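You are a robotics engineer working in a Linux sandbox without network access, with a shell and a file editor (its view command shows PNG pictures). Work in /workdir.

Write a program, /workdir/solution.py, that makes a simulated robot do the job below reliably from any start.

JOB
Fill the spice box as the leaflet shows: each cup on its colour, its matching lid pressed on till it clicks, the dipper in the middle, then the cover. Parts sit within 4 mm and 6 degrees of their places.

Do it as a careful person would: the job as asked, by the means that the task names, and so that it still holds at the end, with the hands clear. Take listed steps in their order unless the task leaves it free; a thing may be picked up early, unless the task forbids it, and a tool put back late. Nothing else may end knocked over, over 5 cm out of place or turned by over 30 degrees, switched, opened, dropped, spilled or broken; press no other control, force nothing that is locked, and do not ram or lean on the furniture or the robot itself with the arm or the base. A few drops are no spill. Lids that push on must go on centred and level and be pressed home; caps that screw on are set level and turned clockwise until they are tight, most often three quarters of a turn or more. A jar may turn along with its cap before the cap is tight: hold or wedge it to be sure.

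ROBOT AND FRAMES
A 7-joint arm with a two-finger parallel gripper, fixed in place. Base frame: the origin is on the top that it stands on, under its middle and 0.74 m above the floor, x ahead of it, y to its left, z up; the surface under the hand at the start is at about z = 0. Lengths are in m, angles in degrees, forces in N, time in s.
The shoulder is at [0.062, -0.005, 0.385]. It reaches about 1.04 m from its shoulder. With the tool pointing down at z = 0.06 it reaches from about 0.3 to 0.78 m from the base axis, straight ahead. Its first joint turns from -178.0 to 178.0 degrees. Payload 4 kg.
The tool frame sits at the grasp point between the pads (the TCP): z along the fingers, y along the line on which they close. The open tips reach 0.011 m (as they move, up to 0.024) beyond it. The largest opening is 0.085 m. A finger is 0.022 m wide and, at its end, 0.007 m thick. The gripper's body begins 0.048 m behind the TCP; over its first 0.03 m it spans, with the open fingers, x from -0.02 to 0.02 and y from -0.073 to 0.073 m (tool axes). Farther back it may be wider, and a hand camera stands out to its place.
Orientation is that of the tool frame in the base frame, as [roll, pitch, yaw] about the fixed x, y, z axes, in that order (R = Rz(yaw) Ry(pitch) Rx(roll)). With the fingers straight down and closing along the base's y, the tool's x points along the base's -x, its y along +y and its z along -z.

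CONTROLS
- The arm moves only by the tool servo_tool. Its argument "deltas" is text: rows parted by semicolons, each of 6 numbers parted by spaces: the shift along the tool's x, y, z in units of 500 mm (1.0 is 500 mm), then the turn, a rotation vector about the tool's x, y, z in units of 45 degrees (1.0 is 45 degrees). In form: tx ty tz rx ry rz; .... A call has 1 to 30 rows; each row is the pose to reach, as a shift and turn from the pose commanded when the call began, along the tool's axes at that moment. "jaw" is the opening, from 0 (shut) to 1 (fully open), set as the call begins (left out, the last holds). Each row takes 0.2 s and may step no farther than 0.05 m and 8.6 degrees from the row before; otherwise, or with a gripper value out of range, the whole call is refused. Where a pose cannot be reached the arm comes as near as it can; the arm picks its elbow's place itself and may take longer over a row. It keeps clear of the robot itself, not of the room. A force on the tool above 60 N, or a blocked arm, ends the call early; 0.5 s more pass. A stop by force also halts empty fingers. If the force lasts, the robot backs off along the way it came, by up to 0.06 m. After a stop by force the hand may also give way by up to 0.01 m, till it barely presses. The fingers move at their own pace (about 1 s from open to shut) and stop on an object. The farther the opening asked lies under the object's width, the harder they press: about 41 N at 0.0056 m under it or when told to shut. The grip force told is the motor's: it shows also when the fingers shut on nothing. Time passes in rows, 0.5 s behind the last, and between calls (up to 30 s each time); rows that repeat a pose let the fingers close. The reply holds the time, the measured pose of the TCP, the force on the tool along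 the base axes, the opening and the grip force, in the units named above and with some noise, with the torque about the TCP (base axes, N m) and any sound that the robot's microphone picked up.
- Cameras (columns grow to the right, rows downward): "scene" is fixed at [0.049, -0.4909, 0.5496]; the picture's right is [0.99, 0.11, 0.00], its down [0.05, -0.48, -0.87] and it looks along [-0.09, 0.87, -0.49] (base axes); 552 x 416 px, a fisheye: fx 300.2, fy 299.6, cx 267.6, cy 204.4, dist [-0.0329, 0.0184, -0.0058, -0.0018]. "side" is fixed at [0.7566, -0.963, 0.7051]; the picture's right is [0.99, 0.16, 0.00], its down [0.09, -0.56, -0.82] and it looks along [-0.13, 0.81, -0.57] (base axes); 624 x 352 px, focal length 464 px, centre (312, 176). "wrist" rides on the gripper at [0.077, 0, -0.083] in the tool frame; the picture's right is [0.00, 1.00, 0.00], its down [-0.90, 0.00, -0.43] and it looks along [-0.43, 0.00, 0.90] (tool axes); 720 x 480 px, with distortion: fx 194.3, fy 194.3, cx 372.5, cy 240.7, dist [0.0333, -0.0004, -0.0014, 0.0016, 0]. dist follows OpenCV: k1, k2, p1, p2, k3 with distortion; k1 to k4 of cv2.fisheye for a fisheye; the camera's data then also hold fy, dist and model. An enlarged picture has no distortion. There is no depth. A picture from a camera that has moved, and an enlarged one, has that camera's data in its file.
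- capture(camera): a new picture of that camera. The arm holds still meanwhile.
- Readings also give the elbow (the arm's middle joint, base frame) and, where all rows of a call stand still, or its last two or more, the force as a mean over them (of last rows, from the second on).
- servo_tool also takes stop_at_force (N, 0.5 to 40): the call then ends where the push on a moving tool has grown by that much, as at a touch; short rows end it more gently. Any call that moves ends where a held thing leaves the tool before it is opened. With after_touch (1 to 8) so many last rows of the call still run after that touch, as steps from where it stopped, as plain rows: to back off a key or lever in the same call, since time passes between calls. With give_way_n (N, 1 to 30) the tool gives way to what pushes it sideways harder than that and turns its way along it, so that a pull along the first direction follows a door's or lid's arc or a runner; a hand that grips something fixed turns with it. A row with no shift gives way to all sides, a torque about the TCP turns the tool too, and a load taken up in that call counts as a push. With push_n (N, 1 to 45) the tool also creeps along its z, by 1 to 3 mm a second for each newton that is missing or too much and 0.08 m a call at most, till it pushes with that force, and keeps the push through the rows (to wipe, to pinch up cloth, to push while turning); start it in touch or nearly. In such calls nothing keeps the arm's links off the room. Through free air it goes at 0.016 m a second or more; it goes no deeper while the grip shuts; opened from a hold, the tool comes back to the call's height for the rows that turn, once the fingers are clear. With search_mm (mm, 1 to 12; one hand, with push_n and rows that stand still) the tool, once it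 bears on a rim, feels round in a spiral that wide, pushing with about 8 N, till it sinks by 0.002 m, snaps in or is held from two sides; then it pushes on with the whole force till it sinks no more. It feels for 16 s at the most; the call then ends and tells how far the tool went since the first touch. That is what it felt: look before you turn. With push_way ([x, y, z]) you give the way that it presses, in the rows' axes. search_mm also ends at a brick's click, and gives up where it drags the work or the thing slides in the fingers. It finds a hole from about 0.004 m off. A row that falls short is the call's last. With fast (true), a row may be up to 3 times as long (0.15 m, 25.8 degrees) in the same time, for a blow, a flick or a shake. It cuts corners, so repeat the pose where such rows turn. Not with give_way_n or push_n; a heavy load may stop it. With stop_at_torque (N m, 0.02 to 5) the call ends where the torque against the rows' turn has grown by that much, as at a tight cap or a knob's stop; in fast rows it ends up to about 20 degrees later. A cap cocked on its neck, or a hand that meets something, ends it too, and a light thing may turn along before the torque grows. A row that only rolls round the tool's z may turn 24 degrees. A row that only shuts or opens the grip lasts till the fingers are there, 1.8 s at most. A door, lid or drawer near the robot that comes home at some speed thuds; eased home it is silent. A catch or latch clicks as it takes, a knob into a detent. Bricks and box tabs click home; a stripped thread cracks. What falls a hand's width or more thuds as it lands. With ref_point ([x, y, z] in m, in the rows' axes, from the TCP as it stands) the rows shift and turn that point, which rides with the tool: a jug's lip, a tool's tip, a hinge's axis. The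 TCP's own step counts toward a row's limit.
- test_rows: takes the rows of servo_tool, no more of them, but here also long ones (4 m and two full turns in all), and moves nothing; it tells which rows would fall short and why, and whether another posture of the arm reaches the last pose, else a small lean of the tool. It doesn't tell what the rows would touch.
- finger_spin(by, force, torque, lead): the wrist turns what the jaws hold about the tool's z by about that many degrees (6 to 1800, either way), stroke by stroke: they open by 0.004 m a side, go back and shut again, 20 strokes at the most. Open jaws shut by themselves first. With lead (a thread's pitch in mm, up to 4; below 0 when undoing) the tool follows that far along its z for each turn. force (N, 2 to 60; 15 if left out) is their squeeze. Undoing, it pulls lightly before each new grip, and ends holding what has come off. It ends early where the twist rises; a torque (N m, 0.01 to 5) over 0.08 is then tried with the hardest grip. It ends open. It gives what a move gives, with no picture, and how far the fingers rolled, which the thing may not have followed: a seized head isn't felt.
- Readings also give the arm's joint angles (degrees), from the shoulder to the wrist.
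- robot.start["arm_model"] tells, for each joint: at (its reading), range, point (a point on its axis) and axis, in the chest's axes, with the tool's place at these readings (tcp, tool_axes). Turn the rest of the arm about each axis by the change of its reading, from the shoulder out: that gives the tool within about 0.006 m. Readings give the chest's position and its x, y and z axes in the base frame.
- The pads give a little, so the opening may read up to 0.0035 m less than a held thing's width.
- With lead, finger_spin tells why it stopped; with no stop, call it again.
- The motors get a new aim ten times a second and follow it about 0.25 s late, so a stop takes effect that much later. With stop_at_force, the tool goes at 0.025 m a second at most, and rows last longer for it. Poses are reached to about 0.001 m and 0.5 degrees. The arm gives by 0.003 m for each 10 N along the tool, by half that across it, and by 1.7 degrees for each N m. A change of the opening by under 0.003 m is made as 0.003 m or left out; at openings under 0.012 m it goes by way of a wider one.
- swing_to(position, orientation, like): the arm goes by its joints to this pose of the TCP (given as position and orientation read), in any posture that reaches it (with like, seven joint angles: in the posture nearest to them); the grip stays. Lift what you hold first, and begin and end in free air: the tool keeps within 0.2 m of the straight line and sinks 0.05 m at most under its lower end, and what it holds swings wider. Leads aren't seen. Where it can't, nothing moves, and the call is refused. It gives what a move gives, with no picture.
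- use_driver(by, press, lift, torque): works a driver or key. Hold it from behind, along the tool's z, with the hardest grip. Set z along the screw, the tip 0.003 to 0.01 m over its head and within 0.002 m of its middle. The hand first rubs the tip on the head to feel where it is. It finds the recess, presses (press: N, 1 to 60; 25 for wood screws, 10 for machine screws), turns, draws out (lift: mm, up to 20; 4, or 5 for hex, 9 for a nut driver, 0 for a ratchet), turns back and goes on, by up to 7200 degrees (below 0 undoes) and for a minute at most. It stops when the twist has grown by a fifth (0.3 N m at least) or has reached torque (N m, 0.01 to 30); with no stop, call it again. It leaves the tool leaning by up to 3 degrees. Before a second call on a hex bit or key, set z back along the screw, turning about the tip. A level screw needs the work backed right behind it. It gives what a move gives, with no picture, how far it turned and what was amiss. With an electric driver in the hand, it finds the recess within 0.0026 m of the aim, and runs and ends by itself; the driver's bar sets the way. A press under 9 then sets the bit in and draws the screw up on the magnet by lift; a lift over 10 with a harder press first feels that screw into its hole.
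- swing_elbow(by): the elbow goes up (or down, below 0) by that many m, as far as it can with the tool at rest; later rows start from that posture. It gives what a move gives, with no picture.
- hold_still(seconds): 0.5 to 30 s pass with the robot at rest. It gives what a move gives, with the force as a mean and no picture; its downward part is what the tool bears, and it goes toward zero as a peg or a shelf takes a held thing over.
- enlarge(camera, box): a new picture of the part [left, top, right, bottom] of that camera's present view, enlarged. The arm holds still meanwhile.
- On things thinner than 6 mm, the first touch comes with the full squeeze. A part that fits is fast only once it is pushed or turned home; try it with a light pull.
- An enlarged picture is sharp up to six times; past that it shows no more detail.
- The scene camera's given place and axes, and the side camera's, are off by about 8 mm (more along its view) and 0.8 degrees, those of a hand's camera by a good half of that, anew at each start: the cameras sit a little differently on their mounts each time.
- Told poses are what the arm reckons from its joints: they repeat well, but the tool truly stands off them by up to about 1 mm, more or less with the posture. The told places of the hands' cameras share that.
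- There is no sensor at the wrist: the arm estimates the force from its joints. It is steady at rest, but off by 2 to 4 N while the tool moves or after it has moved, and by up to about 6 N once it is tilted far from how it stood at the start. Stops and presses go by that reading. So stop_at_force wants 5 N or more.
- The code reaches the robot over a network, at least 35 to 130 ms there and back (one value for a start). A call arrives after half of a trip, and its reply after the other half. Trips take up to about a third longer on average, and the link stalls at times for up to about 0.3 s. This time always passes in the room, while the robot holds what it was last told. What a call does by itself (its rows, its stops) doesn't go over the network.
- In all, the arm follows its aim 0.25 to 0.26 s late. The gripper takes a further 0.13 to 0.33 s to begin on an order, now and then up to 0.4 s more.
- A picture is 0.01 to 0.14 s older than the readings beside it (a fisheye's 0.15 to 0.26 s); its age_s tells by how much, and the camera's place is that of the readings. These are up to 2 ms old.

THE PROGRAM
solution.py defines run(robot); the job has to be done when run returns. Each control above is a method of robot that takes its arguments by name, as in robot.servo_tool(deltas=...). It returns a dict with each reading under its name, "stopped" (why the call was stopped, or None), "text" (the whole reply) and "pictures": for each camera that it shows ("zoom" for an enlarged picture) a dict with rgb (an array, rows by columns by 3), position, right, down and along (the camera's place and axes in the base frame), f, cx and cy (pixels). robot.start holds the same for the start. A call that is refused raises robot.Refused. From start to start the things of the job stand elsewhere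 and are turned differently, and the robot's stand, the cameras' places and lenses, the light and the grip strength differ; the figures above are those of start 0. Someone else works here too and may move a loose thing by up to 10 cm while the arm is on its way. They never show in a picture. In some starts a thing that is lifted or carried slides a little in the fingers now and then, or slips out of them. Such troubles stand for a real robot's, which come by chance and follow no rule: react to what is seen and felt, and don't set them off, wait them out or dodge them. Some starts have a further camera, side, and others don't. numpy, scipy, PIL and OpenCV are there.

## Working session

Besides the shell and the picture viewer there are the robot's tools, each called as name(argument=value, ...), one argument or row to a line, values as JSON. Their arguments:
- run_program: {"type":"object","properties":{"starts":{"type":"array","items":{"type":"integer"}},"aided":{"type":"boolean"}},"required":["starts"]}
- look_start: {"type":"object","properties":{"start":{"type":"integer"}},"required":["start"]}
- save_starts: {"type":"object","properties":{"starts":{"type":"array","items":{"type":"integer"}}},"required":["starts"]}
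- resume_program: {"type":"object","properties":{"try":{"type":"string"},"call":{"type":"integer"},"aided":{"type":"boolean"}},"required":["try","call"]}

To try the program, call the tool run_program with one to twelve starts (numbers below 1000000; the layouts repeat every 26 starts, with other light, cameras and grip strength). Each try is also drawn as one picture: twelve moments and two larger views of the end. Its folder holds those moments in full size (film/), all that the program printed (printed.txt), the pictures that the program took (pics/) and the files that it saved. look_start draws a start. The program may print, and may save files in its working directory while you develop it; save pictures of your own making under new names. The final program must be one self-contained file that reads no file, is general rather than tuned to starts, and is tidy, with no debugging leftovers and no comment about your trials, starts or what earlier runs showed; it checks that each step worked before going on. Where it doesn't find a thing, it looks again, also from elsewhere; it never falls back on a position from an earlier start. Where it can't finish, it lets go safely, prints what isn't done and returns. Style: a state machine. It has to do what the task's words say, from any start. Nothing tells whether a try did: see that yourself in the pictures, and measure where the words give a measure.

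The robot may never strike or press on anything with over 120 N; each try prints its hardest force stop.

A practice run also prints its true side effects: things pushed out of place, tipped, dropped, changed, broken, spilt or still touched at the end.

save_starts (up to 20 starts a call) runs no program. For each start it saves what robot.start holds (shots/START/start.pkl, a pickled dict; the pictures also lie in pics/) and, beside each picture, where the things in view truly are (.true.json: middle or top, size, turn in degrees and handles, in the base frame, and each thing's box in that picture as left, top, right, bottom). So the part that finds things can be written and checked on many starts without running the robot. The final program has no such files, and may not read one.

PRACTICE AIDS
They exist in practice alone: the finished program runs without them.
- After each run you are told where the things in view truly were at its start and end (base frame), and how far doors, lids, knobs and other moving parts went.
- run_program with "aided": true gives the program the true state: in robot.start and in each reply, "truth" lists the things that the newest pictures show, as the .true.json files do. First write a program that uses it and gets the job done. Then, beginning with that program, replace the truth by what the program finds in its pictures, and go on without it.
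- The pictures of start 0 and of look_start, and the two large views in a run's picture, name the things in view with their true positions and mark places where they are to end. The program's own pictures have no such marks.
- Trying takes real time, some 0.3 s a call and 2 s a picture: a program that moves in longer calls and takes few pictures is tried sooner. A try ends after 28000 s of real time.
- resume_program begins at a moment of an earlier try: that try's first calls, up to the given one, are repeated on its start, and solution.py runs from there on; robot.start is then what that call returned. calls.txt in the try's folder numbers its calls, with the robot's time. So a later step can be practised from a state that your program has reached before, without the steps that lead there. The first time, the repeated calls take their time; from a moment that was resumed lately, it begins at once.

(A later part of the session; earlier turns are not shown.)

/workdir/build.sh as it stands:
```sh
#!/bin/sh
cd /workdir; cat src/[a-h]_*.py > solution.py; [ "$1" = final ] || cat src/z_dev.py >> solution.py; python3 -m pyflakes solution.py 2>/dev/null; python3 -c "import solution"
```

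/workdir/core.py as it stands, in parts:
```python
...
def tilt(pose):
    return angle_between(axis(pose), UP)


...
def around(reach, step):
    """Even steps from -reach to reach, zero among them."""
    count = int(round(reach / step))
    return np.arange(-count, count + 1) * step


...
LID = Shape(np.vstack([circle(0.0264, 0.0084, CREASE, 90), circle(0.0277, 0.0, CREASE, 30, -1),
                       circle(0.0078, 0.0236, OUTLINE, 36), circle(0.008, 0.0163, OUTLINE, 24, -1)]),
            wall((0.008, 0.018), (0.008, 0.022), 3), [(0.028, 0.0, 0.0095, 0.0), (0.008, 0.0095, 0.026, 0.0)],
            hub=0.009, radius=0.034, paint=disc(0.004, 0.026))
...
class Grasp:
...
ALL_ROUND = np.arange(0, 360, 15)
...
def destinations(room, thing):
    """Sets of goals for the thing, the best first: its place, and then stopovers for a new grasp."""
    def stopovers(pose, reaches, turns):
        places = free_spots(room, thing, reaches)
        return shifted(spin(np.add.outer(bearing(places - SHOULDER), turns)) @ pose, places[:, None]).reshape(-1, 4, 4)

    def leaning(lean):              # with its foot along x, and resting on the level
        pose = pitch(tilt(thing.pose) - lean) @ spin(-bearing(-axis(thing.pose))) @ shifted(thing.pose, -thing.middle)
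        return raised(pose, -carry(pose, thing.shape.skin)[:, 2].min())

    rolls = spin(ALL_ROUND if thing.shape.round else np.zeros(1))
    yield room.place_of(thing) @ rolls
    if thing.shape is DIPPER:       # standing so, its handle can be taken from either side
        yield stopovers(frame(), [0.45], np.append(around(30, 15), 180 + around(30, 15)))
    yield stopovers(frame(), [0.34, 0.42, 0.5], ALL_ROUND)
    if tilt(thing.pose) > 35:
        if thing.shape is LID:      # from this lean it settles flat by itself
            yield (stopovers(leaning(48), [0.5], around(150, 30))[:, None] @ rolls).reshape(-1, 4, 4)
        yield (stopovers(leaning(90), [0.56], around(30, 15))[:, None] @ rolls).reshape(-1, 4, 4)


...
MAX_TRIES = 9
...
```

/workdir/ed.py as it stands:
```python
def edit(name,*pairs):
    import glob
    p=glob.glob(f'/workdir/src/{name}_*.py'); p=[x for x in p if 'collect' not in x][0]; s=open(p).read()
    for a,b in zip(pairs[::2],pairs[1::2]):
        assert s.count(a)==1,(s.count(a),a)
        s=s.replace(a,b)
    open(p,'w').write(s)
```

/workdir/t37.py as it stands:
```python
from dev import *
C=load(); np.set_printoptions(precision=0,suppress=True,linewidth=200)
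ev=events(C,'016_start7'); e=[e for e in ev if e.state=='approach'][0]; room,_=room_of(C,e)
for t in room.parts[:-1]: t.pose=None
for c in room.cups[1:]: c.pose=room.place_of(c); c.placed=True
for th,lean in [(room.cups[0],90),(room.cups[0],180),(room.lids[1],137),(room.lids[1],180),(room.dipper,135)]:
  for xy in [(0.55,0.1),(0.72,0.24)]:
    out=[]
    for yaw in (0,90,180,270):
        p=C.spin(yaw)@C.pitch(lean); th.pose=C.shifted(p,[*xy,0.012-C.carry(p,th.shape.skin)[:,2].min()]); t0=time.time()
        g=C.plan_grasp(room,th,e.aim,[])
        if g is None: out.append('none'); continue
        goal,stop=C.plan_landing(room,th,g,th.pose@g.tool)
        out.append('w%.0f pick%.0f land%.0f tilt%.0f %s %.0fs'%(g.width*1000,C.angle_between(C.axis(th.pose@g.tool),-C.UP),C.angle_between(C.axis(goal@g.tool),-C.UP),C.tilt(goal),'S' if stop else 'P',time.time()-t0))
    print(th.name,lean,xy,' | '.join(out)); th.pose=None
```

```bash
cd /workdir && python3 - <<'E'
from ed import edit
edit('g',"""    if tilt(thing.pose) > 35:
        if thing.shape is LID:      # from this lean it settles flat by itself
            yield (stopovers(leaning(48), [0.5], around(150, 30))[:, None] @ rolls).reshape(-1, 4, 4)
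        yield (stopovers(leaning(90), [0.56], around(30, 15))[:, None] @ rolls).reshape(-1, 4, 4)
""","""    if tilt(thing.pose) > 35:       # a lid settles flat by itself from a lean; all else lies best with its foot outward
        ways = [(48, 0.5, ALL_ROUND[::2]), (90, 0.56, around(30, 15)), (90, 0.5, ALL_ROUND[::2])]
        for lean, reach, turns in ways if thing.shape is LID else ways[1:]:
            yield (stopovers(leaning(lean), [reach], turns)[:, None] @ rolls).reshape(-1, 4, 4)
""")
E
python3 t37.py; echo "dict(cup=1,lid=0.7,dipper=1,cover=1,span=(0.25,0.97))" > drops.txt; ./build.sh
```

```text
yellow cup 90 (0.55, 0.1) w50 pick0 land0 tilt90 S 1s | w50 pick54 land36 tilt0 P 1s | w50 pick50 land42 tilt0 P 0s | w50 pick48 land42 tilt0 P 1s
yellow cup 90 (0.72, 0.24) w50 pick6 land6 tilt90 S 1s | w50 pick6 land6 tilt90 S 1s | w50 pick54 land36 tilt0 P 0s | w50 pick55 land36 tilt0 P 0s
yellow cup 180 (0.55, 0.1) w50 pick54 land36 tilt90 S 7s | w50 pick54 land36 tilt90 S 7s | w50 pick54 land36 tilt90 S 7s | w50 pick54 land36 tilt90 S 7s
yellow cup 180 (0.72, 0.24) w50 pick54 land36 tilt90 S 5s | w50 pick54 land36 tilt90 S 5s | w50 pick54 land36 tilt90 S 5s | w50 pick54 land36 tilt90 S 4s
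red lid 137 (0.55, 0.1) w55 pick37 land54 tilt48 S 1s | w55 pick35 land54 tilt48 S 2s | w55 pick55 land36 tilt48 S 2s | w55 pick35 land54 tilt48 S 2s
red lid 137 (0.72, 0.24) w55 pick12 land42 tilt90 S 2s | w55 pick26 land24 tilt90 S 2s | w55 pick53 land36 tilt48 S 1s | w55 pick47 land42 tilt48 S 1s
red lid 180 (0.55, 0.1) w55 pick54 land36 tilt90 S 8s | w55 pick54 land36 tilt90 S 8s | w55 pick54 land36 tilt90 S 8s | w55 pick54 land36 tilt90 S 8s
red lid 180 (0.72, 0.24) w55 pick54 land36 tilt90 S 5s | w55 pick54 land36 tilt90 S 5s | w55 pick54 land36 tilt90 S 6s | w55 pick54 land36 tilt90 S 6s
dipper 135 (0.55, 0.1) w28 pick27 land18 tilt90 S 3s | w28 pick27 land18 tilt90 S 5s | w28 pick27 land18 tilt90 S 3s | w28 pick27 land18 tilt90 S 5s
dipper 135 (0.72, 0.24) w28 pick3 land48 tilt90 S 5s | w28 pick30 land23 tilt90 S 4s | w28 pick27 land18 tilt90 S 1s | w28 pick27 land18 tilt90 S 2s
```

```bash
cd /workdir && python3 - <<'E'
from ed import edit
edit('h',"MAX_TRIES = 9","MAX_TRIES = 12                    # for each thing; a stopover counts as one",
"""        if self.stopover:
            return self.choose_part
        self.views""","""        if self.stopover:
            self.thing.tries += 1
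            return self.choose_part
        self.views""",
"""        if self.thing.pose is None:
            return self.seek
""","""        if self.thing.tries >= MAX_TRIES:
            return self.give_up
        if self.thing.pose is None:
            return self.seek
""")
E
./build.sh
```

```text
(no output)
```

run_program(
  starts=[1,4,11,14,16,17,20,22,24,2,9,10],
  aided=true,
)

```text
start 1: the program crashed; ended at 0 s after 0 calls; force stops 0; side effects: none; picture: runs/017_start1/film.png
truly, at the start (base frame, m): spice box middle [0.296, -0.054, 0.024], turned -46.0 degrees; chilli cup middle [0.803, 0.187, 0.021], turned 43.0 degrees; turmeric cup middle [0.463, 0.036, 0.033], turned 45.0 degrees; pepper cup middle [0.53, -0.052, 0.033], turned 125.0 degrees; cardamom cup middle [0.753, 0.129, 0.033], turned -163.0 degrees; salt cup middle [0.59, 0.033, 0.033], turned 45.0 degrees; brass dipper middle [0.637, 0.317, 0.03], turned 57.0 degrees; spice box cover middle [0.163, -0.264, 0.062], turned 45.0 degrees; red knobbed lid middle [0.432, 0.187, 0.025], turned -138.0 degrees; yellow knobbed lid middle [0.614, 0.131, 0.025], turned -46.0 degrees; black knobbed lid middle [0.51, 0.276, 0.025], turned 31.0 degrees; green knobbed lid middle [0.498, 0.124, 0.025], turned 74.0 degrees; white knobbed lid middle [0.384, 0.086, 0.025], turned 149.0 degrees
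truly, at the end (base frame, m): spice box middle [0.296, -0.054, 0.024], turned -46.0 degrees; chilli cup middle [0.803, 0.187, 0.021], turned 43.0 degrees; turmeric cup middle [0.463, 0.036, 0.033], turned 45.0 degrees; pepper cup middle [0.53, -0.052, 0.033], turned 125.0 degrees; cardamom cup middle [0.753, 0.129, 0.033], turned -163.0 degrees; salt cup middle [0.59, 0.033, 0.033], turned 45.0 degrees; brass dipper middle [0.637, 0.317, 0.03], turned 57.0 degrees; spice box cover middle [0.163, -0.264, 0.062], turned 45.0 degrees; red knobbed lid middle [0.432, 0.187, 0.025], turned -138.0 degrees; yellow knobbed lid middle [0.614, 0.131, 0.025], turned -46.0 degrees; black knobbed lid middle [0.51, 0.276, 0.025], turned 31.0 degrees; green knobbed lid middle [0.498, 0.124, 0.025], turned 74.0 degrees; white knobbed lid middle [0.384, 0.086, 0.025], turned 149.0 degrees
real 0s calls 0 pics 0 elbow 1.00 mem 105
Traceback (most recent call last):
  File "solution.py", line 1883, in run
    try: job.run()
         ~~~~~~~^^
  File "solution.py", line 1414, in run
    state = state()
  File "solution.py", line 1855, in f
    cur[0]=name; log('#%d %.0fs t=%.0f %s [%s]'%(n[0],time.time()-t0,job.arm.reply['clock'],name.upper(),job.thing.name))
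                 ~~~^^^^^^^^^^^^^^^^^^^^^^^^^^^^^^^^^^^^^^^^^^^^^^^^^^^^^^^^^^^^^^^^^^^^^^^^^^^^^^^^^^^^^^^^^^^^^^^^^^^^^
  File "solution.py", line 1801, in log
    def log(*a): print(*a,file=LOG)
                 ~~~~~^^^^^^^^^^^^^
TypeError: run.<locals>.<lambda>() got an unexpected keyword argument 'file'

During handling of the above exception, another exception occurred:

Traceback (most recent call last):
  File "solution.py", line 1884, in run
    except Exception: log(traceback.format_exc()); print(traceback.format_exc()[-900:])
                      ~~~^^^^^^^^^^^^^^^^^^^^^^^^
  File "solution.py", line 1801, in log
    def log(*a): print(*a,file=LOG)
                 ~~~~~^^^^^^^^^^^^^
TypeError: run.<locals>.<lambda>() got an unexpected keyword argument 'file'

start 4: the program crashed; ended at 0 s after 0 calls; force stops 0; side effects: none; picture: runs/017_start4/film.png
truly, at the start (base frame, m): spice box middle [0.406, -0.022, 0.024], turned -135.0 degrees; chilli cup middle [0.804, 0.216, 0.033], turned -63.0 degrees; turmeric cup middle [0.304, 0.107, 0.027], turned -129.0 degrees; pepper cup middle [0.612, 0.033, 0.033], turned -177.0 degrees; cardamom cup middle [0.813, 0.332, 0.021], turned 171.0 degrees; salt cup middle [0.649, 0.115, 0.033], turned 41.0 degrees; brass dipper middle [0.714, 0.333, 0.042], turned 99.0 degrees; spice box cover middle [0.227, -0.204, 0.062], turned 45.0 degrees; red knobbed lid middle [0.52, 0.226, 0.025], turned 45.0 degrees; yellow knobbed lid middle [0.647, 0.223, 0.025], turned 45.0 degrees; black knobbed lid middle [0.615, 0.376, 0.025], turned -23.0 degrees; green knobbed lid middle [0.586, 0.161, 0.025], turned 45.0 degrees; white knobbed lid middle [0.48, 0.142, 0.025], turned -100.0 degrees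; spice box leaflet middle [0.633, -0.175, 0.133], turned -135.0 degrees; pale work board middle [0.437, 0.01, 0.006], turned -135.0 degrees
truly, at the end (base frame, m): spice box middle [0.406, -0.022, 0.024], turned -135.0 degrees; chilli cup middle [0.804, 0.216, 0.033], turned -63.0 degrees; turmeric cup middle [0.304, 0.107, 0.027], turned -129.0 degrees; pepper cup middle [0.612, 0.033, 0.033], turned -177.0 degrees; cardamom cup middle [0.813, 0.332, 0.021], turned 171.0 degrees; salt cup middle [0.649, 0.115, 0.033], turned 41.0 degrees; brass dipper middle [0.714, 0.333, 0.042], turned 99.0 degrees; spice box cover middle [0.227, -0.204, 0.062], turned 45.0 degrees; red knobbed lid middle [0.52, 0.226, 0.025], turned 45.0 degrees; yellow knobbed lid middle [0.647, 0.223, 0.025], turned 45.0 degrees; black knobbed lid middle [0.615, 0.376, 0.025], turned -23.0 degrees; green knobbed lid middle [0.586, 0.161, 0.025], turned 45.0 degrees; white knobbed lid middle [0.48, 0.142, 0.025], turned -100.0 degrees; spice box leaflet middle [0.633, -0.175, 0.133], turned -135.0 degrees; pale work board middle [0.437, 0.01, 0.006], turned -135.0 degrees
real 0s calls 0 pics 0 elbow 1.00 mem 105
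Traceback (most recent call last):
  File "solution.py", line 1883, in run
    try: job.run()
         ~~~~~~~^^
  File "solution.py", line 1414, in run
    state = state()
  File "solution.py", line 1855, in f
    cur[0]=name; log('#%d %.0fs t=%.0f %s [%s]'%(n[0],time.time()-t0,job.arm.reply['clock'],name.upper(),job.thing.name))
                 ~~~^^^^^^^^^^^^^^^^^^^^^^^^^^^^^^^^^^^^^^^^^^^^^^^^^^^^^^^^^^^^^^^^^^^^^^^^^^^^^^^^^^^^^^^^^^^^^^^^^^^^^
  File "solution.py", line 1801, in log
    def log(*a): print(*a,file=LOG)
                 ~~~~~^^^^^^^^^^^^^
TypeError: run.<locals>.<lambda>() got an unexpected keyword argument 'file'

During handling of the above exception, another exception occurred:

Traceback (most recent call last):
  File "solution.py", line 1884, in run
    except Exception: log(traceback.format_exc()); print(traceback.format_exc()[-900:])
                      ~~~^^^^^^^^^^^^^^^^^^^^^^^^
  File "solution.py", line 1801, in log
    def log(*a): print(*a,file=LOG)
                 ~~~~~^^^^^^^^^^^^^
TypeError: run.<locals>.<lambda>() got an unexpected keyword argument 'file'

start 11: the program crashed; ended at 0 s after 0 calls; force stops 0; side effects: none; picture: runs/017_start11/film.png
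truly, at the start (base frame, m): spice box middle [0.378, -0.049, 0.024], turned -135.0 degrees; chilli cup middle [0.804, 0.143, 0.021], turned -78.0 degrees; turmeric cup middle [0.499, 0.052, 0.033], turned 114.0 degrees; pepper cup middle [0.564, 0.006, 0.033], turned 45.0 degrees; cardamom cup middle [0.772, 0.228, 0.033], turned 160.0 degrees; salt cup middle [0.625, 0.068, 0.033], turned 45.0 degrees; brass dipper middle [0.692, 0.22, 0.042], turned 34.0 degrees; spice box cover middle [0.198, -0.229, 0.062], turned 45.0 degrees; red knobbed lid middle [0.503, 0.206, 0.025], turned -143.0 degrees; yellow knobbed lid middle [0.656, 0.333, 0.025], turned -65.0 degrees; black knobbed lid middle [0.421, 0.25, 0.013], turned -135.0 degrees; green knobbed lid middle [0.56, 0.133, 0.025], turned 45.0 degrees; white knobbed lid middle [0.433, 0.136, 0.025], turned 45.0 degrees; spice box leaflet middle [0.589, -0.208, 0.133], turned -137.0 degrees; pale work board middle [0.41, -0.017, 0.006], turned -135.0 degrees
truly, at the end (base frame, m): spice box middle [0.378, -0.049, 0.024], turned -135.0 degrees; chilli cup middle [0.804, 0.143, 0.021], turned -78.0 degrees; turmeric cup middle [0.499, 0.052, 0.033], turned 114.0 degrees; pepper cup middle [0.564, 0.006, 0.033], turned 45.0 degrees; cardamom cup middle [0.772, 0.228, 0.033], turned 160.0 degrees; salt cup middle [0.625, 0.068, 0.033], turned 45.0 degrees; brass dipper middle [0.692, 0.22, 0.042], turned 34.0 degrees; spice box cover middle [0.198, -0.229, 0.062], turned 45.0 degrees; red knobbed lid middle [0.503, 0.206, 0.025], turned -143.0 degrees; yellow knobbed lid middle [0.656, 0.333, 0.025], turned -65.0 degrees; black knobbed lid middle [0.421, 0.25, 0.013], turned -135.0 degrees; green knobbed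 lid middle [0.56, 0.133, 0.025], turned 45.0 degrees; white knobbed lid middle [0.433, 0.136, 0.025], turned 45.0 degrees; spice box leaflet middle [0.589, -0.208, 0.133], turned -137.0 degrees; pale work board middle [0.41, -0.017, 0.006], turned -135.0 degrees
real 0s calls 0 pics 0 elbow 1.00 mem 105
Traceback (most recent call last):
  File "solution.py", line 1883, in run
    try: job.run()
         ~~~~~~~^^
  File "solution.py", line 1414, in run
    state = state()
  File "solution.py", line 1855, in f
    cur[0]=name; log('#%d %.0fs t=%.0f %s [%s]'%(n[0],time.time()-t0,job.arm.reply['clock'],name.upper(),job.thing.name))
                 ~~~^^^^^^^^^^^^^^^^^^^^^^^^^^^^^^^^^^^^^^^^^^^^^^^^^^^^^^^^^^^^^^^^^^^^^^^^^^^^^^^^^^^^^^^^^^^^^^^^^^^^^
  File "solution.py", line 1801, in log
    def log(*a): print(*a,file=LOG)
                 ~~~~~^^^^^^^^^^^^^
TypeError: run.<locals>.<lambda>() got an unexpected keyword argument 'file'

During handling of the above exception, another exception occurred:

Traceback (most recent call last):
  File "solution.py", line 1884, in run
    except Exception: log(traceback.format_exc()); print(traceback.format_exc()[-900:])
                      ~~~^^^^^^^^^^^^^^^^^^^^^^^^
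  File "solution.py", line 1801, in log
    def log(*a): print(*a,file=LOG)
                 ~~~~~^^^^^^^^^^^^^
TypeError: run.<locals>.<lambda>() got an unexpected keyword argument 'file'

start 14: the program crashed; ended at 0 s after 0 calls; force stops 0; side effects: none; picture: runs/017_start14/film.png
truly, at the start (base frame, m): spice box middle [0.286, 0.196, 0.024], turned -91.0 degrees; chilli cup middle [0.49, 0.603, 0.021], turned -85.0 degrees; turmeric cup middle [0.289, 0.366, 0.033], turned 89.0 degrees; pepper cup middle [0.381, 0.364, 0.033], turned 89.0 degrees; cardamom cup middle [0.458, 0.515, 0.021], turned -25.0 degrees; salt cup middle [0.383, 0.451, 0.033], turned 89.0 degrees; brass dipper middle [0.327, 0.685, 0.03], turned 106.0 degrees; spice box cover middle [0.281, -0.059, 0.062], turned 89.0 degrees; red knobbed lid middle [0.199, 0.455, 0.025], turned 89.0 degrees; yellow knobbed lid middle [0.209, 0.666, 0.025], turned -45.0 degrees; black knobbed lid middle [0.12, 0.469, 0.013], turned -7.0 degrees; green knobbed lid middle [0.275, 0.445, 0.025], turned -92.0 degrees; white knobbed lid middle [0.143, 0.361, 0.023], turned 35.0 degrees; pale work board middle [0.287, 0.241, 0.006], turned -91.0 degrees; spice box leaflet middle [0.572, 0.199, 0.133], turned -93.0 degrees
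truly, at the end (base frame, m): spice box middle [0.286, 0.196, 0.024], turned -91.0 degrees; chilli cup middle [0.49, 0.603, 0.021], turned -85.0 degrees; turmeric cup middle [0.289, 0.366, 0.033], turned 89.0 degrees; pepper cup middle [0.381, 0.364, 0.033], turned 89.0 degrees; cardamom cup middle [0.458, 0.515, 0.021], turned -25.0 degrees; salt cup middle [0.383, 0.451, 0.033], turned 89.0 degrees; brass dipper middle [0.327, 0.685, 0.03], turned 106.0 degrees; spice box cover middle [0.281, -0.059, 0.062], turned 89.0 degrees; red knobbed lid middle [0.199, 0.455, 0.025], turned 89.0 degrees; yellow knobbed lid middle [0.209, 0.666, 0.025], turned -45.0 degrees; black knobbed lid middle [0.12, 0.469, 0.013], turned -7.0 degrees; green knobbed lid middle [0.275, 0.445, 0.025], turned -92.0 degrees; white knobbed lid middle [0.143, 0.361, 0.023], turned 35.0 degrees; pale work board middle [0.287, 0.241, 0.006], turned -91.0 degrees; spice box leaflet middle [0.572, 0.199, 0.133], turned -93.0 degrees
real 0s calls 0 pics 0 elbow 1.00 mem 105
Traceback (most recent call last):
  File "solution.py", line 1883, in run
    try: job.run()
         ~~~~~~~^^
  File "solution.py", line 1414, in run
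    state = state()
  File "solution.py", line 1855, in f
    cur[0]=name; log('#%d %.0fs t=%.0f %s [%s]'%(n[0],time.time()-t0,job.arm.reply['clock'],name.upper(),job.thing.name))
                 ~~~^^^^^^^^^^^^^^^^^^^^^^^^^^^^^^^^^^^^^^^^^^^^^^^^^^^^^^^^^^^^^^^^^^^^^^^^^^^^^^^^^^^^^^^^^^^^^^^^^^^^^
  File "solution.py", line 1801, in log
    def log(*a): print(*a,file=LOG)
                 ~~~~~^^^^^^^^^^^^^
TypeError: run.<locals>.<lambda>() got an unexpected keyword argument 'file'

During handling of the above exception, another exception occurred:

Traceback (most recent call last):
  File "solution.py", line 1884, in run
    except Exception: log(traceback.format_exc()); print(traceback.format_exc()[-900:])
                      ~~~^^^^^^^^^^^^^^^^^^^^^^^^
  File "solution.py", line 1801, in log
    def log(*a): print(*a,file=LOG)
                 ~~~~~^^^^^^^^^^^^^
TypeError: run.<locals>.<lambda>() got an unexpected keyword argument 'file'

start 16: the program crashed; ended at 0 s after 0 calls; force stops 0; side effects: none; picture: runs/017_start16/film.png
truly, at the start (base frame, m): spice box middle [0.349, -0.067, 0.024], turned 57.0 degrees; chilli cup middle [0.826, 0.148, 0.021], turned 102.0 degrees; turmeric cup middle [0.527, 0.068, 0.033], turned -51.0 degrees; pepper cup middle [0.564, 0.006, 0.033], turned 45.0 degrees; cardamom cup middle [0.802, 0.243, 0.021], turned 112.0 degrees; salt cup middle [0.625, 0.068, 0.033], turned 45.0 degrees; brass dipper middle [0.711, 0.329, 0.03], turned -11.0 degrees; spice box cover middle [0.175, -0.293, 0.062], turned 128.0 degrees; red knobbed lid middle [0.495, 0.198, 0.025], turned 45.0 degrees; yellow knobbed lid middle [0.622, 0.194, 0.025], turned 45.0 degrees; black knobbed lid middle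 [0.638, 0.3, 0.025], turned -141.0 degrees; green knobbed lid middle [0.56, 0.133, 0.025], turned 45.0 degrees; white knobbed lid middle [0.433, 0.136, 0.025], turned 45.0 degrees; spice box leaflet middle [0.643, -0.17, 0.133], turned -135.0 degrees; pale work board middle [0.41, -0.017, 0.006], turned -135.0 degrees; light switch rocker middle [0.887, -0.081, 0.553], turned to 7.0 degrees (shut -7.0, open 7.0)
truly, at the end (base frame, m): spice box middle [0.349, -0.067, 0.024], turned 57.0 degrees; chilli cup middle [0.826, 0.148, 0.021], turned 102.0 degrees; turmeric cup middle [0.527, 0.068, 0.033], turned -51.0 degrees; pepper cup middle [0.564, 0.006, 0.033], turned 45.0 degrees; cardamom cup middle [0.802, 0.243, 0.021], turned 112.0 degrees; salt cup middle [0.625, 0.068, 0.033], turned 45.0 degrees; brass dipper middle [0.711, 0.329, 0.03], turned -11.0 degrees; spice box cover middle [0.175, -0.293, 0.062], turned 128.0 degrees; red knobbed lid middle [0.495, 0.198, 0.025], turned 45.0 degrees; yellow knobbed lid middle [0.622, 0.194, 0.025], turned 45.0 degrees; black knobbed lid middle [0.638, 0.3, 0.025], turned -141.0 degrees; green knobbed lid middle [0.56, 0.133, 0.025], turned 45.0 degrees; white knobbed lid middle [0.433, 0.136, 0.025], turned 45.0 degrees; spice box leaflet middle [0.643, -0.17, 0.133], turned -135.0 degrees; pale work board middle [0.41, -0.017, 0.006], turned -135.0 degrees; light switch rocker middle [0.887, -0.081, 0.553], turned to 7.0 degrees (shut -7.0, open 7.0)
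truly, parts that move: light switch rocker turns from -7 (shut) to 7 (open) degrees: 7 at the start, 7 to 7 on the way, 7 at the end
real 0s calls 0 pics 0 elbow 1.00 mem 105
Traceback (most recent call last):
  File "solution.py", line 1883, in run
    try: job.run()
         ~~~~~~~^^
  File "solution.py", line 1414, in run
    state = state()
  File "solution.py", line 1855, in f
    cur[0]=name; log('#%d %.0fs t=%.0f %s [%s]'%(n[0],time.time()-t0,job.arm.reply['clock'],name.upper(),job.thing.name))
                 ~~~^^^^^^^^^^^^^^^^^^^^^^^^^^^^^^^^^^^^^^^^^^^^^^^^^^^^^^^^^^^^^^^^^^^^^^^^^^^^^^^^^^^^^^^^^^^^^^^^^^^^^
  File "solution.py", line 1801, in log
    def log(*a): print(*a,file=LOG)
                 ~~~~~^^^^^^^^^^^^^
TypeError: run.<locals>.<lambda>() got an unexpected keyword argument 'file'

During handling of the above exception, another exception occurred:

Traceback (most recent call last):
  File "solution.py", line 1884, in run
    except Exception: log(traceback.format_exc()); print(traceback.format_exc()[-900:])
                      ~~~^^^^^^^^^^^^^^^^^^^^^^^^
  File "solution.py", line 1801, in log
    def log(*a): print(*a,file=LOG)
                 ~~~~~^^^^^^^^^^^^^
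TypeError: run.<locals>.<lambda>() got an unexpected keyword argument 'file'

start 17: the program crashed; ended at 0 s after 0 calls; force stops 0; side effects: none; picture: runs/017_start17/film.png
truly, at the start (base frame, m): spice box middle [0.366, -0.045, 0.024], turned 134.0 degrees; chilli cup middle [0.8, 0.243, 0.021], turned -133.0 degrees; turmeric cup middle [0.505, 0.048, 0.033], turned 27.0 degrees; pepper cup middle [0.564, 0.006, 0.033], turned 45.0 degrees; cardamom cup middle [0.793, 0.129, 0.021], turned 104.0 degrees; salt cup middle [0.643, 0.078, 0.033], turned 82.0 degrees; brass dipper middle [0.694, 0.24, 0.042], turned 75.0 degrees; spice box cover middle [0.198, -0.229, 0.062], turned 45.0 degrees; red knobbed lid middle [0.495, 0.198, 0.025], turned 45.0 degrees; yellow knobbed lid middle [0.622, 0.194, 0.025], turned 45.0 degrees; black knobbed lid middle [0.602, 0.34, 0.025], turned -142.0 degrees; green knobbed lid middle [0.56, 0.133, 0.025], turned 45.0 degrees; white knobbed lid middle [0.39, 0.174, 0.022], turned 105.0 degrees
truly, at the end (base frame, m): spice box middle [0.366, -0.045, 0.024], turned 134.0 degrees; chilli cup middle [0.8, 0.243, 0.021], turned -133.0 degrees; turmeric cup middle [0.505, 0.048, 0.033], turned 27.0 degrees; pepper cup middle [0.564, 0.006, 0.033], turned 45.0 degrees; cardamom cup middle [0.793, 0.129, 0.021], turned 104.0 degrees; salt cup middle [0.643, 0.078, 0.033], turned 82.0 degrees; brass dipper middle [0.694, 0.24, 0.042], turned 75.0 degrees; spice box cover middle [0.198, -0.229, 0.062], turned 45.0 degrees; red knobbed lid middle [0.495, 0.198, 0.025], turned 45.0 degrees; yellow knobbed lid middle [0.622, 0.194, 0.025], turned 45.0 degrees; black knobbed lid middle [0.602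, 0.34, 0.025], turned -142.0 degrees; green knobbed lid middle [0.56, 0.133, 0.025], turned 45.0 degrees; white knobbed lid middle [0.39, 0.174, 0.022], turned 105.0 degrees
real 0s calls 0 pics 0 elbow 1.00 mem 105
Traceback (most recent call last):
  File "solution.py", line 1883, in run
    try: job.run()
         ~~~~~~~^^
  File "solution.py", line 1414, in run
    state = state()
  File "solution.py", line 1855, in f
    cur[0]=name; log('#%d %.0fs t=%.0f %s [%s]'%(n[0],time.time()-t0,job.arm.reply['clock'],name.upper(),job.thing.name))
                 ~~~^^^^^^^^^^^^^^^^^^^^^^^^^^^^^^^^^^^^^^^^^^^^^^^^^^^^^^^^^^^^^^^^^^^^^^^^^^^^^^^^^^^^^^^^^^^^^^^^^^^^^
  File "solution.py", line 1801, in log
    def log(*a): print(*a,file=LOG)
                 ~~~~~^^^^^^^^^^^^^
TypeError: run.<locals>.<lambda>() got an unexpected keyword argument 'file'

During handling of the above exception, another exception occurred:

Traceback (most recent call last):
  File "solution.py", line 1884, in run
    except Exception: log(traceback.format_exc()); print(traceback.format_exc()[-900:])
                      ~~~^^^^^^^^^^^^^^^^^^^^^^^^
  File "solution.py", line 1801, in log
    def log(*a): print(*a,file=LOG)
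                 ~~~~~^^^^^^^^^^^^^
TypeError: run.<locals>.<lambda>() got an unexpected keyword argument 'file'

start 20: the program crashed; ended at 0 s after 0 calls; force stops 0; side effects: none; picture: runs/017_start20/film.png
truly, at the start (base frame, m): spice box middle [0.327, -0.035, 0.024], turned 117.0 degrees; chilli cup middle [0.819, 0.228, 0.021], turned 17.0 degrees; turmeric cup middle [0.499, 0.071, 0.033], turned 45.0 degrees; pepper cup middle [0.564, 0.006, 0.033], turned 45.0 degrees; cardamom cup middle [0.709, 0.162, 0.033], turned -59.0 degrees; salt cup middle [0.618, 0.076, 0.033], turned -71.0 degrees; brass dipper middle [0.691, 0.332, 0.03], turned 172.0 degrees; spice box cover middle [0.146, -0.295, 0.062], turned 96.0 degrees; red knobbed lid middle [0.495, 0.198, 0.025], turned 45.0 degrees; yellow knobbed lid middle [0.622, 0.194, 0.025], turned 45.0 degrees; black knobbed lid middle [0.526, 0.333, 0.019], turned 20.0 degrees; green knobbed lid middle [0.56, 0.133, 0.025], turned 45.0 degrees; white knobbed lid middle [0.416, 0.139, 0.025], turned 120.0 degrees
truly, at the end (base frame, m): spice box middle [0.327, -0.035, 0.024], turned 117.0 degrees; chilli cup middle [0.819, 0.228, 0.021], turned 17.0 degrees; turmeric cup middle [0.499, 0.071, 0.033], turned 45.0 degrees; pepper cup middle [0.564, 0.006, 0.033], turned 45.0 degrees; cardamom cup middle [0.709, 0.162, 0.033], turned -59.0 degrees; salt cup middle [0.618, 0.076, 0.033], turned -71.0 degrees; brass dipper middle [0.691, 0.332, 0.03], turned 172.0 degrees; spice box cover middle [0.146, -0.295, 0.062], turned 96.0 degrees; red knobbed lid middle [0.495, 0.198, 0.025], turned 45.0 degrees; yellow knobbed lid middle [0.622, 0.194, 0.025], turned 45.0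 degrees; black knobbed lid middle [0.526, 0.333, 0.019], turned 20.0 degrees; green knobbed lid middle [0.56, 0.133, 0.025], turned 45.0 degrees; white knobbed lid middle [0.416, 0.139, 0.025], turned 120.0 degrees
real 0s calls 0 pics 0 elbow 1.00 mem 105
Traceback (most recent call last):
  File "solution.py", line 1883, in run
    try: job.run()
         ~~~~~~~^^
  File "solution.py", line 1414, in run
    state = state()
  File "solution.py", line 1855, in f
    cur[0]=name; log('#%d %.0fs t=%.0f %s [%s]'%(n[0],time.time()-t0,job.arm.reply['clock'],name.upper(),job.thing.name))
                 ~~~^^^^^^^^^^^^^^^^^^^^^^^^^^^^^^^^^^^^^^^^^^^^^^^^^^^^^^^^^^^^^^^^^^^^^^^^^^^^^^^^^^^^^^^^^^^^^^^^^^^^^
  File "solution.py", line 1801, in log
    def log(*a): print(*a,file=LOG)
                 ~~~~~^^^^^^^^^^^^^
TypeError: run.<locals>.<lambda>() got an unexpected keyword argument 'file'

During handling of the above exception, another exception occurred:

Traceback (most recent call last):
  File "solution.py", line 1884, in run
    except Exception: log(traceback.format_exc()); print(traceback.format_exc()[-900:])
                      ~~~^^^^^^^^^^^^^^^^^^^^^^^^
  File "solution.py", line 1801, in log
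    def log(*a): print(*a,file=LOG)
                 ~~~~~^^^^^^^^^^^^^
TypeError: run.<locals>.<lambda>() got an unexpected keyword argument 'file'

start 22: the program crashed; ended at 0 s after 0 calls; force stops 0; side effects: none; picture: runs/017_start22/film.png
truly, at the start (base frame, m): spice box middle [0.396, 0.001, 0.024], turned 30.0 degrees; chilli cup middle [0.735, 0.182, 0.033], turned -24.0 degrees; turmeric cup middle [0.534, 0.107, 0.033], turned 45.0 degrees; pepper cup middle [0.622, 0.03, 0.033], turned 43.0 degrees; cardamom cup middle [0.805, 0.148, 0.027], turned 48.0 degrees; salt cup middle [0.66, 0.103, 0.033], turned 45.0 degrees; brass dipper middle [0.785, 0.321, 0.03], turned 119.0 degrees; spice box cover middle [0.233, -0.194, 0.062], turned 45.0 degrees; red knobbed lid middle [0.552, 0.289, 0.025], turned -55.0 degrees; yellow knobbed lid middle [0.673, 0.248, 0.025], turned 126.0 degrees; black knobbed lid middle [0.653, 0.377, 0.025], turned -132.0 degrees; green knobbed lid middle [0.595, 0.168, 0.025], turned 45.0 degrees; white knobbed lid middle [0.447, 0.226, 0.023], turned 144.0 degrees; pale work board middle [0.445, 0.018, 0.006], turned -135.0 degrees; spice box leaflet middle [0.633, -0.174, 0.133], turned -137.0 degrees
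truly, at the end (base frame, m): spice box middle [0.396, 0.001, 0.024], turned 30.0 degrees; chilli cup middle [0.735, 0.182, 0.033], turned -24.0 degrees; turmeric cup middle [0.534, 0.107, 0.033], turned 45.0 degrees; pepper cup middle [0.622, 0.03, 0.033], turned 43.0 degrees; cardamom cup middle [0.805, 0.148, 0.027], turned 48.0 degrees; salt cup middle [0.66, 0.103, 0.033], turned 45.0 degrees; brass dipper middle [0.785, 0.321, 0.03], turned 119.0 degrees; spice box cover middle [0.233, -0.194, 0.062], turned 45.0 degrees; red knobbed lid middle [0.552, 0.289, 0.025], turned -55.0 degrees; yellow knobbed lid middle [0.673, 0.248, 0.025], turned 126.0 degrees; black knobbed lid middle [0.653, 0.377, 0.025], turned -132.0 degrees; green knobbed lid middle [0.595, 0.168, 0.025], turned 45.0 degrees; white knobbed lid middle [0.447, 0.226, 0.023], turned 144.0 degrees; pale work board middle [0.445, 0.018, 0.006], turned -135.0 degrees; spice box leaflet middle [0.633, -0.174, 0.133], turned -137.0 degrees
real 0s calls 0 pics 0 elbow 1.00 mem 105
Traceback (most recent call last):
  File "solution.py", line 1883, in run
    try: job.run()
         ~~~~~~~^^
  File "solution.py", line 1414, in run
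    state = state()
  File "solution.py", line 1855, in f
    cur[0]=name; log('#%d %.0fs t=%.0f %s [%s]'%(n[0],time.time()-t0,job.arm.reply['clock'],name.upper(),job.thing.name))
                 ~~~^^^^^^^^^^^^^^^^^^^^^^^^^^^^^^^^^^^^^^^^^^^^^^^^^^^^^^^^^^^^^^^^^^^^^^^^^^^^^^^^^^^^^^^^^^^^^^^^^^^^^
  File "solution.py", line 1801, in log
    def log(*a): print(*a,file=LOG)
                 ~~~~~^^^^^^^^^^^^^
TypeError: run.<locals>.<lambda>() got an unexpected keyword argument 'file'

During handling of the above exception, another exception occurred:

Traceback (most recent call last):
  File "solution.py", line 1884, in run
    except Exception: log(traceback.format_exc()); print(traceback.format_exc()[-900:])
                      ~~~^^^^^^^^^^^^^^^^^^^^^^^^
  File "solution.py", line 1801, in log
    def log(*a): print(*a,file=LOG)
                 ~~~~~^^^^^^^^^^^^^
TypeError: run.<locals>.<lambda>() got an unexpected keyword argument 'file'

start 24: the program crashed; ended at 0 s after 0 calls; force stops 0; side effects: none; picture: runs/017_start24/film.png
truly, at the start (base frame, m): spice box middle [0.319, -0.067, 0.024], turned 149.0 degrees; chilli cup middle [0.736, 0.084, 0.028], turned 134.0 degrees; turmeric cup middle [0.463, 0.036, 0.033], turned 45.0 degrees; pepper cup middle [0.528, -0.029, 0.033], turned 45.0 degrees; cardamom cup middle [0.767, 0.196, 0.027], turned 52.0 degrees; salt cup middle [0.605, 0.027, 0.033], turned -40.0 degrees; brass dipper middle [0.709, 0.27, 0.03], turned -95.0 degrees; spice box cover middle [0.163, -0.264, 0.062], turned 45.0 degrees; red knobbed lid middle [0.448, 0.161, 0.025], turned -30.0 degrees; yellow knobbed lid middle [0.581, 0.323, 0.025], turned -71.0 degrees; black knobbed lid middle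 [0.462, 0.284, 0.013], turned -40.0 degrees; green knobbed lid middle [0.537, 0.108, 0.025], turned 103.0 degrees; white knobbed lid middle [0.398, 0.101, 0.025], turned 45.0 degrees; spice box leaflet middle [0.575, -0.229, 0.133], turned -136.0 degrees; pale work board middle [0.375, -0.052, 0.006], turned -135.0 degrees
truly, at the end (base frame, m): spice box middle [0.319, -0.067, 0.024], turned 149.0 degrees; chilli cup middle [0.736, 0.084, 0.028], turned 134.0 degrees; turmeric cup middle [0.463, 0.036, 0.033], turned 45.0 degrees; pepper cup middle [0.528, -0.029, 0.033], turned 45.0 degrees; cardamom cup middle [0.767, 0.196, 0.027], turned 52.0 degrees; salt cup middle [0.605, 0.027, 0.033], turned -40.0 degrees; brass dipper middle [0.709, 0.27, 0.03], turned -95.0 degrees; spice box cover middle [0.163, -0.264, 0.062], turned 45.0 degrees; red knobbed lid middle [0.448, 0.161, 0.025], turned -30.0 degrees; yellow knobbed lid middle [0.581, 0.323, 0.025], turned -71.0 degrees; black knobbed lid middle [0.462, 0.284, 0.013], turned -40.0 degrees; green knobbed lid middle [0.537, 0.108, 0.025], turned 103.0 degrees; white knobbed lid middle [0.398, 0.101, 0.025], turned 45.0 degrees; spice box leaflet middle [0.575, -0.229, 0.133], turned -136.0 degrees; pale work board middle [0.375, -0.052, 0.006], turned -135.0 degrees
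real 0s calls 0 pics 0 elbow 1.00 mem 105
Traceback (most recent call last):
  File "solution.py", line 1883, in run
    try: job.run()
         ~~~~~~~^^
  File "solution.py", line 1414, in run
    state = state()
  File "solution.py", line 1855, in f
    cur[0]=name; log('#%d %.0fs t=%.0f %s [%s]'%(n[0],time.time()-t0,job.arm.reply['clock'],name.upper(),job.thing.name))
                 ~~~^^^^^^^^^^^^^^^^^^^^^^^^^^^^^^^^^^^^^^^^^^^^^^^^^^^^^^^^^^^^^^^^^^^^^^^^^^^^^^^^^^^^^^^^^^^^^^^^^^^^^
  File "solution.py", line 1801, in log
    def log(*a): print(*a,file=LOG)
                 ~~~~~^^^^^^^^^^^^^
TypeError: run.<locals>.<lambda>() got an unexpected keyword argument 'file'

During handling of the above exception, another exception occurred:

Traceback (most recent call last):
  File "solution.py", line 1884, in run
    except Exception: log(traceback.format_exc()); print(traceback.format_exc()[-900:])
                      ~~~^^^^^^^^^^^^^^^^^^^^^^^^
  File "solution.py", line 1801, in log
    def log(*a): print(*a,file=LOG)
                 ~~~~~^^^^^^^^^^^^^
TypeError: run.<locals>.<lambda>() got an unexpected keyword argument 'file'

start 2: the program crashed; ended at 0 s after 0 calls; force stops 0; side effects: none; picture: runs/017_start2/film.png
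truly, at the start (base frame, m): spice box middle [0.414, -0.014, 0.024], turned -135.0 degrees; chilli cup middle [0.767, 0.09, 0.021], turned -98.0 degrees; turmeric cup middle [0.381, 0.18, 0.027], turned -112.0 degrees; pepper cup middle [0.603, 0.071, 0.033], turned -136.0 degrees; cardamom cup middle [0.825, 0.234, 0.033], turned -8.0 degrees; salt cup middle [0.66, 0.103, 0.033], turned 45.0 degrees; brass dipper middle [0.809, 0.334, 0.03], turned -84.0 degrees; spice box cover middle [0.233, -0.194, 0.062], turned 45.0 degrees; red knobbed lid middle [0.535, 0.211, 0.025], turned -38.0 degrees; yellow knobbed lid middle [0.694, 0.241, 0.025], turned -38.0 degrees; black knobbed lid middle [0.604, 0.392, 0.021], turned -141.0 degrees; green knobbed lid middle [0.595, 0.168, 0.025], turned 45.0 degrees; white knobbed lid middle [0.479, 0.15, 0.025], turned 136.0 degrees
truly, at the end (base frame, m): spice box middle [0.414, -0.014, 0.024], turned -135.0 degrees; chilli cup middle [0.767, 0.09, 0.021], turned -98.0 degrees; turmeric cup middle [0.381, 0.18, 0.027], turned -112.0 degrees; pepper cup middle [0.603, 0.071, 0.033], turned -136.0 degrees; cardamom cup middle [0.825, 0.234, 0.033], turned -8.0 degrees; salt cup middle [0.66, 0.103, 0.033], turned 45.0 degrees; brass dipper middle [0.809, 0.334, 0.03], turned -84.0 degrees; spice box cover middle [0.233, -0.194, 0.062], turned 45.0 degrees; red knobbed lid middle [0.535, 0.211, 0.025], turned -38.0 degrees; yellow knobbed lid middle [0.694, 0.241, 0.025], turned -38.0 degrees; black knobbed lid middle [0.604, 0.392, 0.021], turned -141.0 degrees; green knobbed lid middle [0.595, 0.168, 0.025], turned 45.0 degrees; white knobbed lid middle [0.479, 0.15, 0.025], turned 136.0 degrees
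real 0s calls 0 pics 0 elbow 1.00 mem 105
Traceback (most recent call last):
  File "solution.py", line 1883, in run
    try: job.run()
         ~~~~~~~^^
  File "solution.py", line 1414, in run
    state = state()
  File "solution.py", line 1855, in f
    cur[0]=name; log('#%d %.0fs t=%.0f %s [%s]'%(n[0],time.time()-t0,job.arm.reply['clock'],name.upper(),job.thing.name))
                 ~~~^^^^^^^^^^^^^^^^^^^^^^^^^^^^^^^^^^^^^^^^^^^^^^^^^^^^^^^^^^^^^^^^^^^^^^^^^^^^^^^^^^^^^^^^^^^^^^^^^^^^^
  File "solution.py", line 1801, in log
    def log(*a): print(*a,file=LOG)
                 ~~~~~^^^^^^^^^^^^^
TypeError: run.<locals>.<lambda>() got an unexpected keyword argument 'file'

During handling of the above exception, another exception occurred:

Traceback (most recent call last):
  File "solution.py", line 1884, in run
    except Exception: log(traceback.format_exc()); print(traceback.format_exc()[-900:])
                      ~~~^^^^^^^^^^^^^^^^^^^^^^^^
  File "solution.py", line 1801, in log
    def log(*a): print(*a,file=LOG)
                 ~~~~~^^^^^^^^^^^^^
TypeError: run.<locals>.<lambda>() got an unexpected keyword argument 'file'

start 9: the program crashed; ended at 0 s after 0 calls; force stops 0; side effects: none; picture: runs/017_start9/film.png
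truly, at the start (base frame, m): spice box middle [0.277, -0.334, 0.024], turned 88.0 degrees; chilli cup middle [0.784, -0.348, 0.021], turned -88.0 degrees; turmeric cup middle [0.453, -0.302, 0.033], turned 0.0 degrees; pepper cup middle [0.471, -0.391, 0.033], turned 11.0 degrees; cardamom cup middle [0.646, -0.48, 0.021], turned -29.0 degrees; salt cup middle [0.575, -0.386, 0.033], turned 8.0 degrees; brass dipper middle [0.75, -0.202, 0.042], turned 90.0 degrees; spice box cover middle [0.028, -0.302, 0.062], turned 0.0 degrees; red knobbed lid middle [0.498, -0.196, 0.025], turned 121.0 degrees; yellow knobbed lid middle [0.628, -0.273, 0.025], turned -89.0 degrees; black knobbed lid middle [0.637, -0.174, 0.025], turned -93.0 degrees; green knobbed lid middle [0.549, -0.295, 0.025], turned -65.0 degrees; white knobbed lid middle [0.403, -0.149, 0.021], turned 97.0 degrees; pale work board middle [0.328, -0.302, 0.006], turned 180.0 degrees
truly, at the end (base frame, m): spice box middle [0.277, -0.334, 0.024], turned 88.0 degrees; chilli cup middle [0.784, -0.348, 0.021], turned -88.0 degrees; turmeric cup middle [0.453, -0.302, 0.033], turned 0.0 degrees; pepper cup middle [0.471, -0.391, 0.033], turned 11.0 degrees; cardamom cup middle [0.646, -0.48, 0.021], turned -29.0 degrees; salt cup middle [0.575, -0.386, 0.033], turned 8.0 degrees; brass dipper middle [0.75, -0.202, 0.042], turned 90.0 degrees; spice box cover middle [0.028, -0.302, 0.062], turned 0.0 degrees; red knobbed lid middle [0.498, -0.196, 0.025], turned 121.0 degrees; yellow knobbed lid middle [0.628, -0.273, 0.025], turned -89.0 degrees; black knobbed lid middle [0.637, -0.174, 0.025], turned -93.0 degrees; green knobbed lid middle [0.549, -0.295, 0.025], turned -65.0 degrees; white knobbed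 lid middle [0.403, -0.149, 0.021], turned 97.0 degrees; pale work board middle [0.328, -0.302, 0.006], turned 180.0 degrees
real 0s calls 0 pics 0 elbow 1.00 mem 105
Traceback (most recent call last):
  File "solution.py", line 1883, in run
    try: job.run()
         ~~~~~~~^^
  File "solution.py", line 1414, in run
    state = state()
  File "solution.py", line 1855, in f
    cur[0]=name; log('#%d %.0fs t=%.0f %s [%s]'%(n[0],time.time()-t0,job.arm.reply['clock'],name.upper(),job.thing.name))
                 ~~~^^^^^^^^^^^^^^^^^^^^^^^^^^^^^^^^^^^^^^^^^^^^^^^^^^^^^^^^^^^^^^^^^^^^^^^^^^^^^^^^^^^^^^^^^^^^^^^^^^^^^
  File "solution.py", line 1801, in log
    def log(*a): print(*a,file=LOG)
                 ~~~~~^^^^^^^^^^^^^
TypeError: run.<locals>.<lambda>() got an unexpected keyword argument 'file'

During handling of the above exception, another exception occurred:

Traceback (most recent call last):
  File "solution.py", line 1884, in run
    except Exception: log(traceback.format_exc()); print(traceback.format_exc()[-900:])
                      ~~~^^^^^^^^^^^^^^^^^^^^^^^^
  File "solution.py", line 1801, in log
    def log(*a): print(*a,file=LOG)
                 ~~~~~^^^^^^^^^^^^^
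TypeError: run.<locals>.<lambda>() got an unexpected keyword argument 'file'

start 10: the program crashed; ended at 0 s after 0 calls; force stops 0; side effects: none; picture: runs/017_start10/film.png
truly, at the start (base frame, m): spice box middle [0.285, 0.191, 0.024], turned -91.0 degrees; chilli cup middle [0.463, 0.622, 0.021], turned 39.0 degrees; turmeric cup middle [0.3, 0.351, 0.033], turned -38.0 degrees; pepper cup middle [0.38, 0.36, 0.033], turned 89.0 degrees; cardamom cup middle [0.347, 0.643, 0.033], turned -77.0 degrees; salt cup middle [0.399, 0.491, 0.033], turned 145.0 degrees; brass dipper middle [0.23, 0.721, 0.015], turned 89.0 degrees; spice box cover middle [0.283, -0.151, 0.062], turned -47.0 degrees; red knobbed lid middle [0.197, 0.449, 0.025], turned 89.0 degrees; yellow knobbed lid middle [0.293, 0.56, 0.025], turned -71.0 degrees; black knobbed lid middle [0.137, 0.567, 0.021], turned 125.0 degrees; green knobbed lid middle [0.319, 0.448, 0.025], turned 80.0 degrees; white knobbed lid middle [0.152, 0.372, 0.025], turned 161.0 degrees
truly, at the end (base frame, m): spice box middle [0.285, 0.191, 0.024], turned -91.0 degrees; chilli cup middle [0.463, 0.622, 0.021], turned 39.0 degrees; turmeric cup middle [0.3, 0.351, 0.033], turned -38.0 degrees; pepper cup middle [0.38, 0.36, 0.033], turned 89.0 degrees; cardamom cup middle [0.347, 0.643, 0.033], turned -77.0 degrees; salt cup middle [0.399, 0.491, 0.033], turned 145.0 degrees; brass dipper middle [0.23, 0.721, 0.015], turned 89.0 degrees; spice box cover middle [0.283, -0.151, 0.062], turned -47.0 degrees; red knobbed lid middle [0.197, 0.449, 0.025], turned 89.0 degrees; yellow knobbed lid middle [0.293, 0.56, 0.025], turned -71.0 degrees; black knobbed lid middle [0.137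, 0.567, 0.021], turned 125.0 degrees; green knobbed lid middle [0.319, 0.448, 0.025], turned 80.0 degrees; white knobbed lid middle [0.152, 0.372, 0.025], turned 161.0 degrees
real 0s calls 0 pics 0 elbow 1.00 mem 105
Traceback (most recent call last):
  File "solution.py", line 1883, in run
    try: job.run()
         ~~~~~~~^^
  File "solution.py", line 1414, in run
    state = state()
  File "solution.py", line 1855, in f
    cur[0]=name; log('#%d %.0fs t=%.0f %s [%s]'%(n[0],time.time()-t0,job.arm.reply['clock'],name.upper(),job.thing.name))
                 ~~~^^^^^^^^^^^^^^^^^^^^^^^^^^^^^^^^^^^^^^^^^^^^^^^^^^^^^^^^^^^^^^^^^^^^^^^^^^^^^^^^^^^^^^^^^^^^^^^^^^^^^
  File "solution.py", line 1801, in log
    def log(*a): print(*a,file=LOG)
                 ~~~~~^^^^^^^^^^^^^
TypeError: run.<locals>.<lambda>() got an unexpected keyword argument 'file'

During handling of the above exception, another exception occurred:

Traceback (most recent call last):
  File "solution.py", line 1884, in run
    except Exception: log(traceback.format_exc()); print(traceback.format_exc()[-900:])
                      ~~~^^^^^^^^^^^^^^^^^^^^^^^^
  File "solution.py", line 1801, in log
    def log(*a): print(*a,file=LOG)
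                 ~~~~~^^^^^^^^^^^^^
TypeError: run.<locals>.<lambda>() got an unexpected keyword argument 'file'
```

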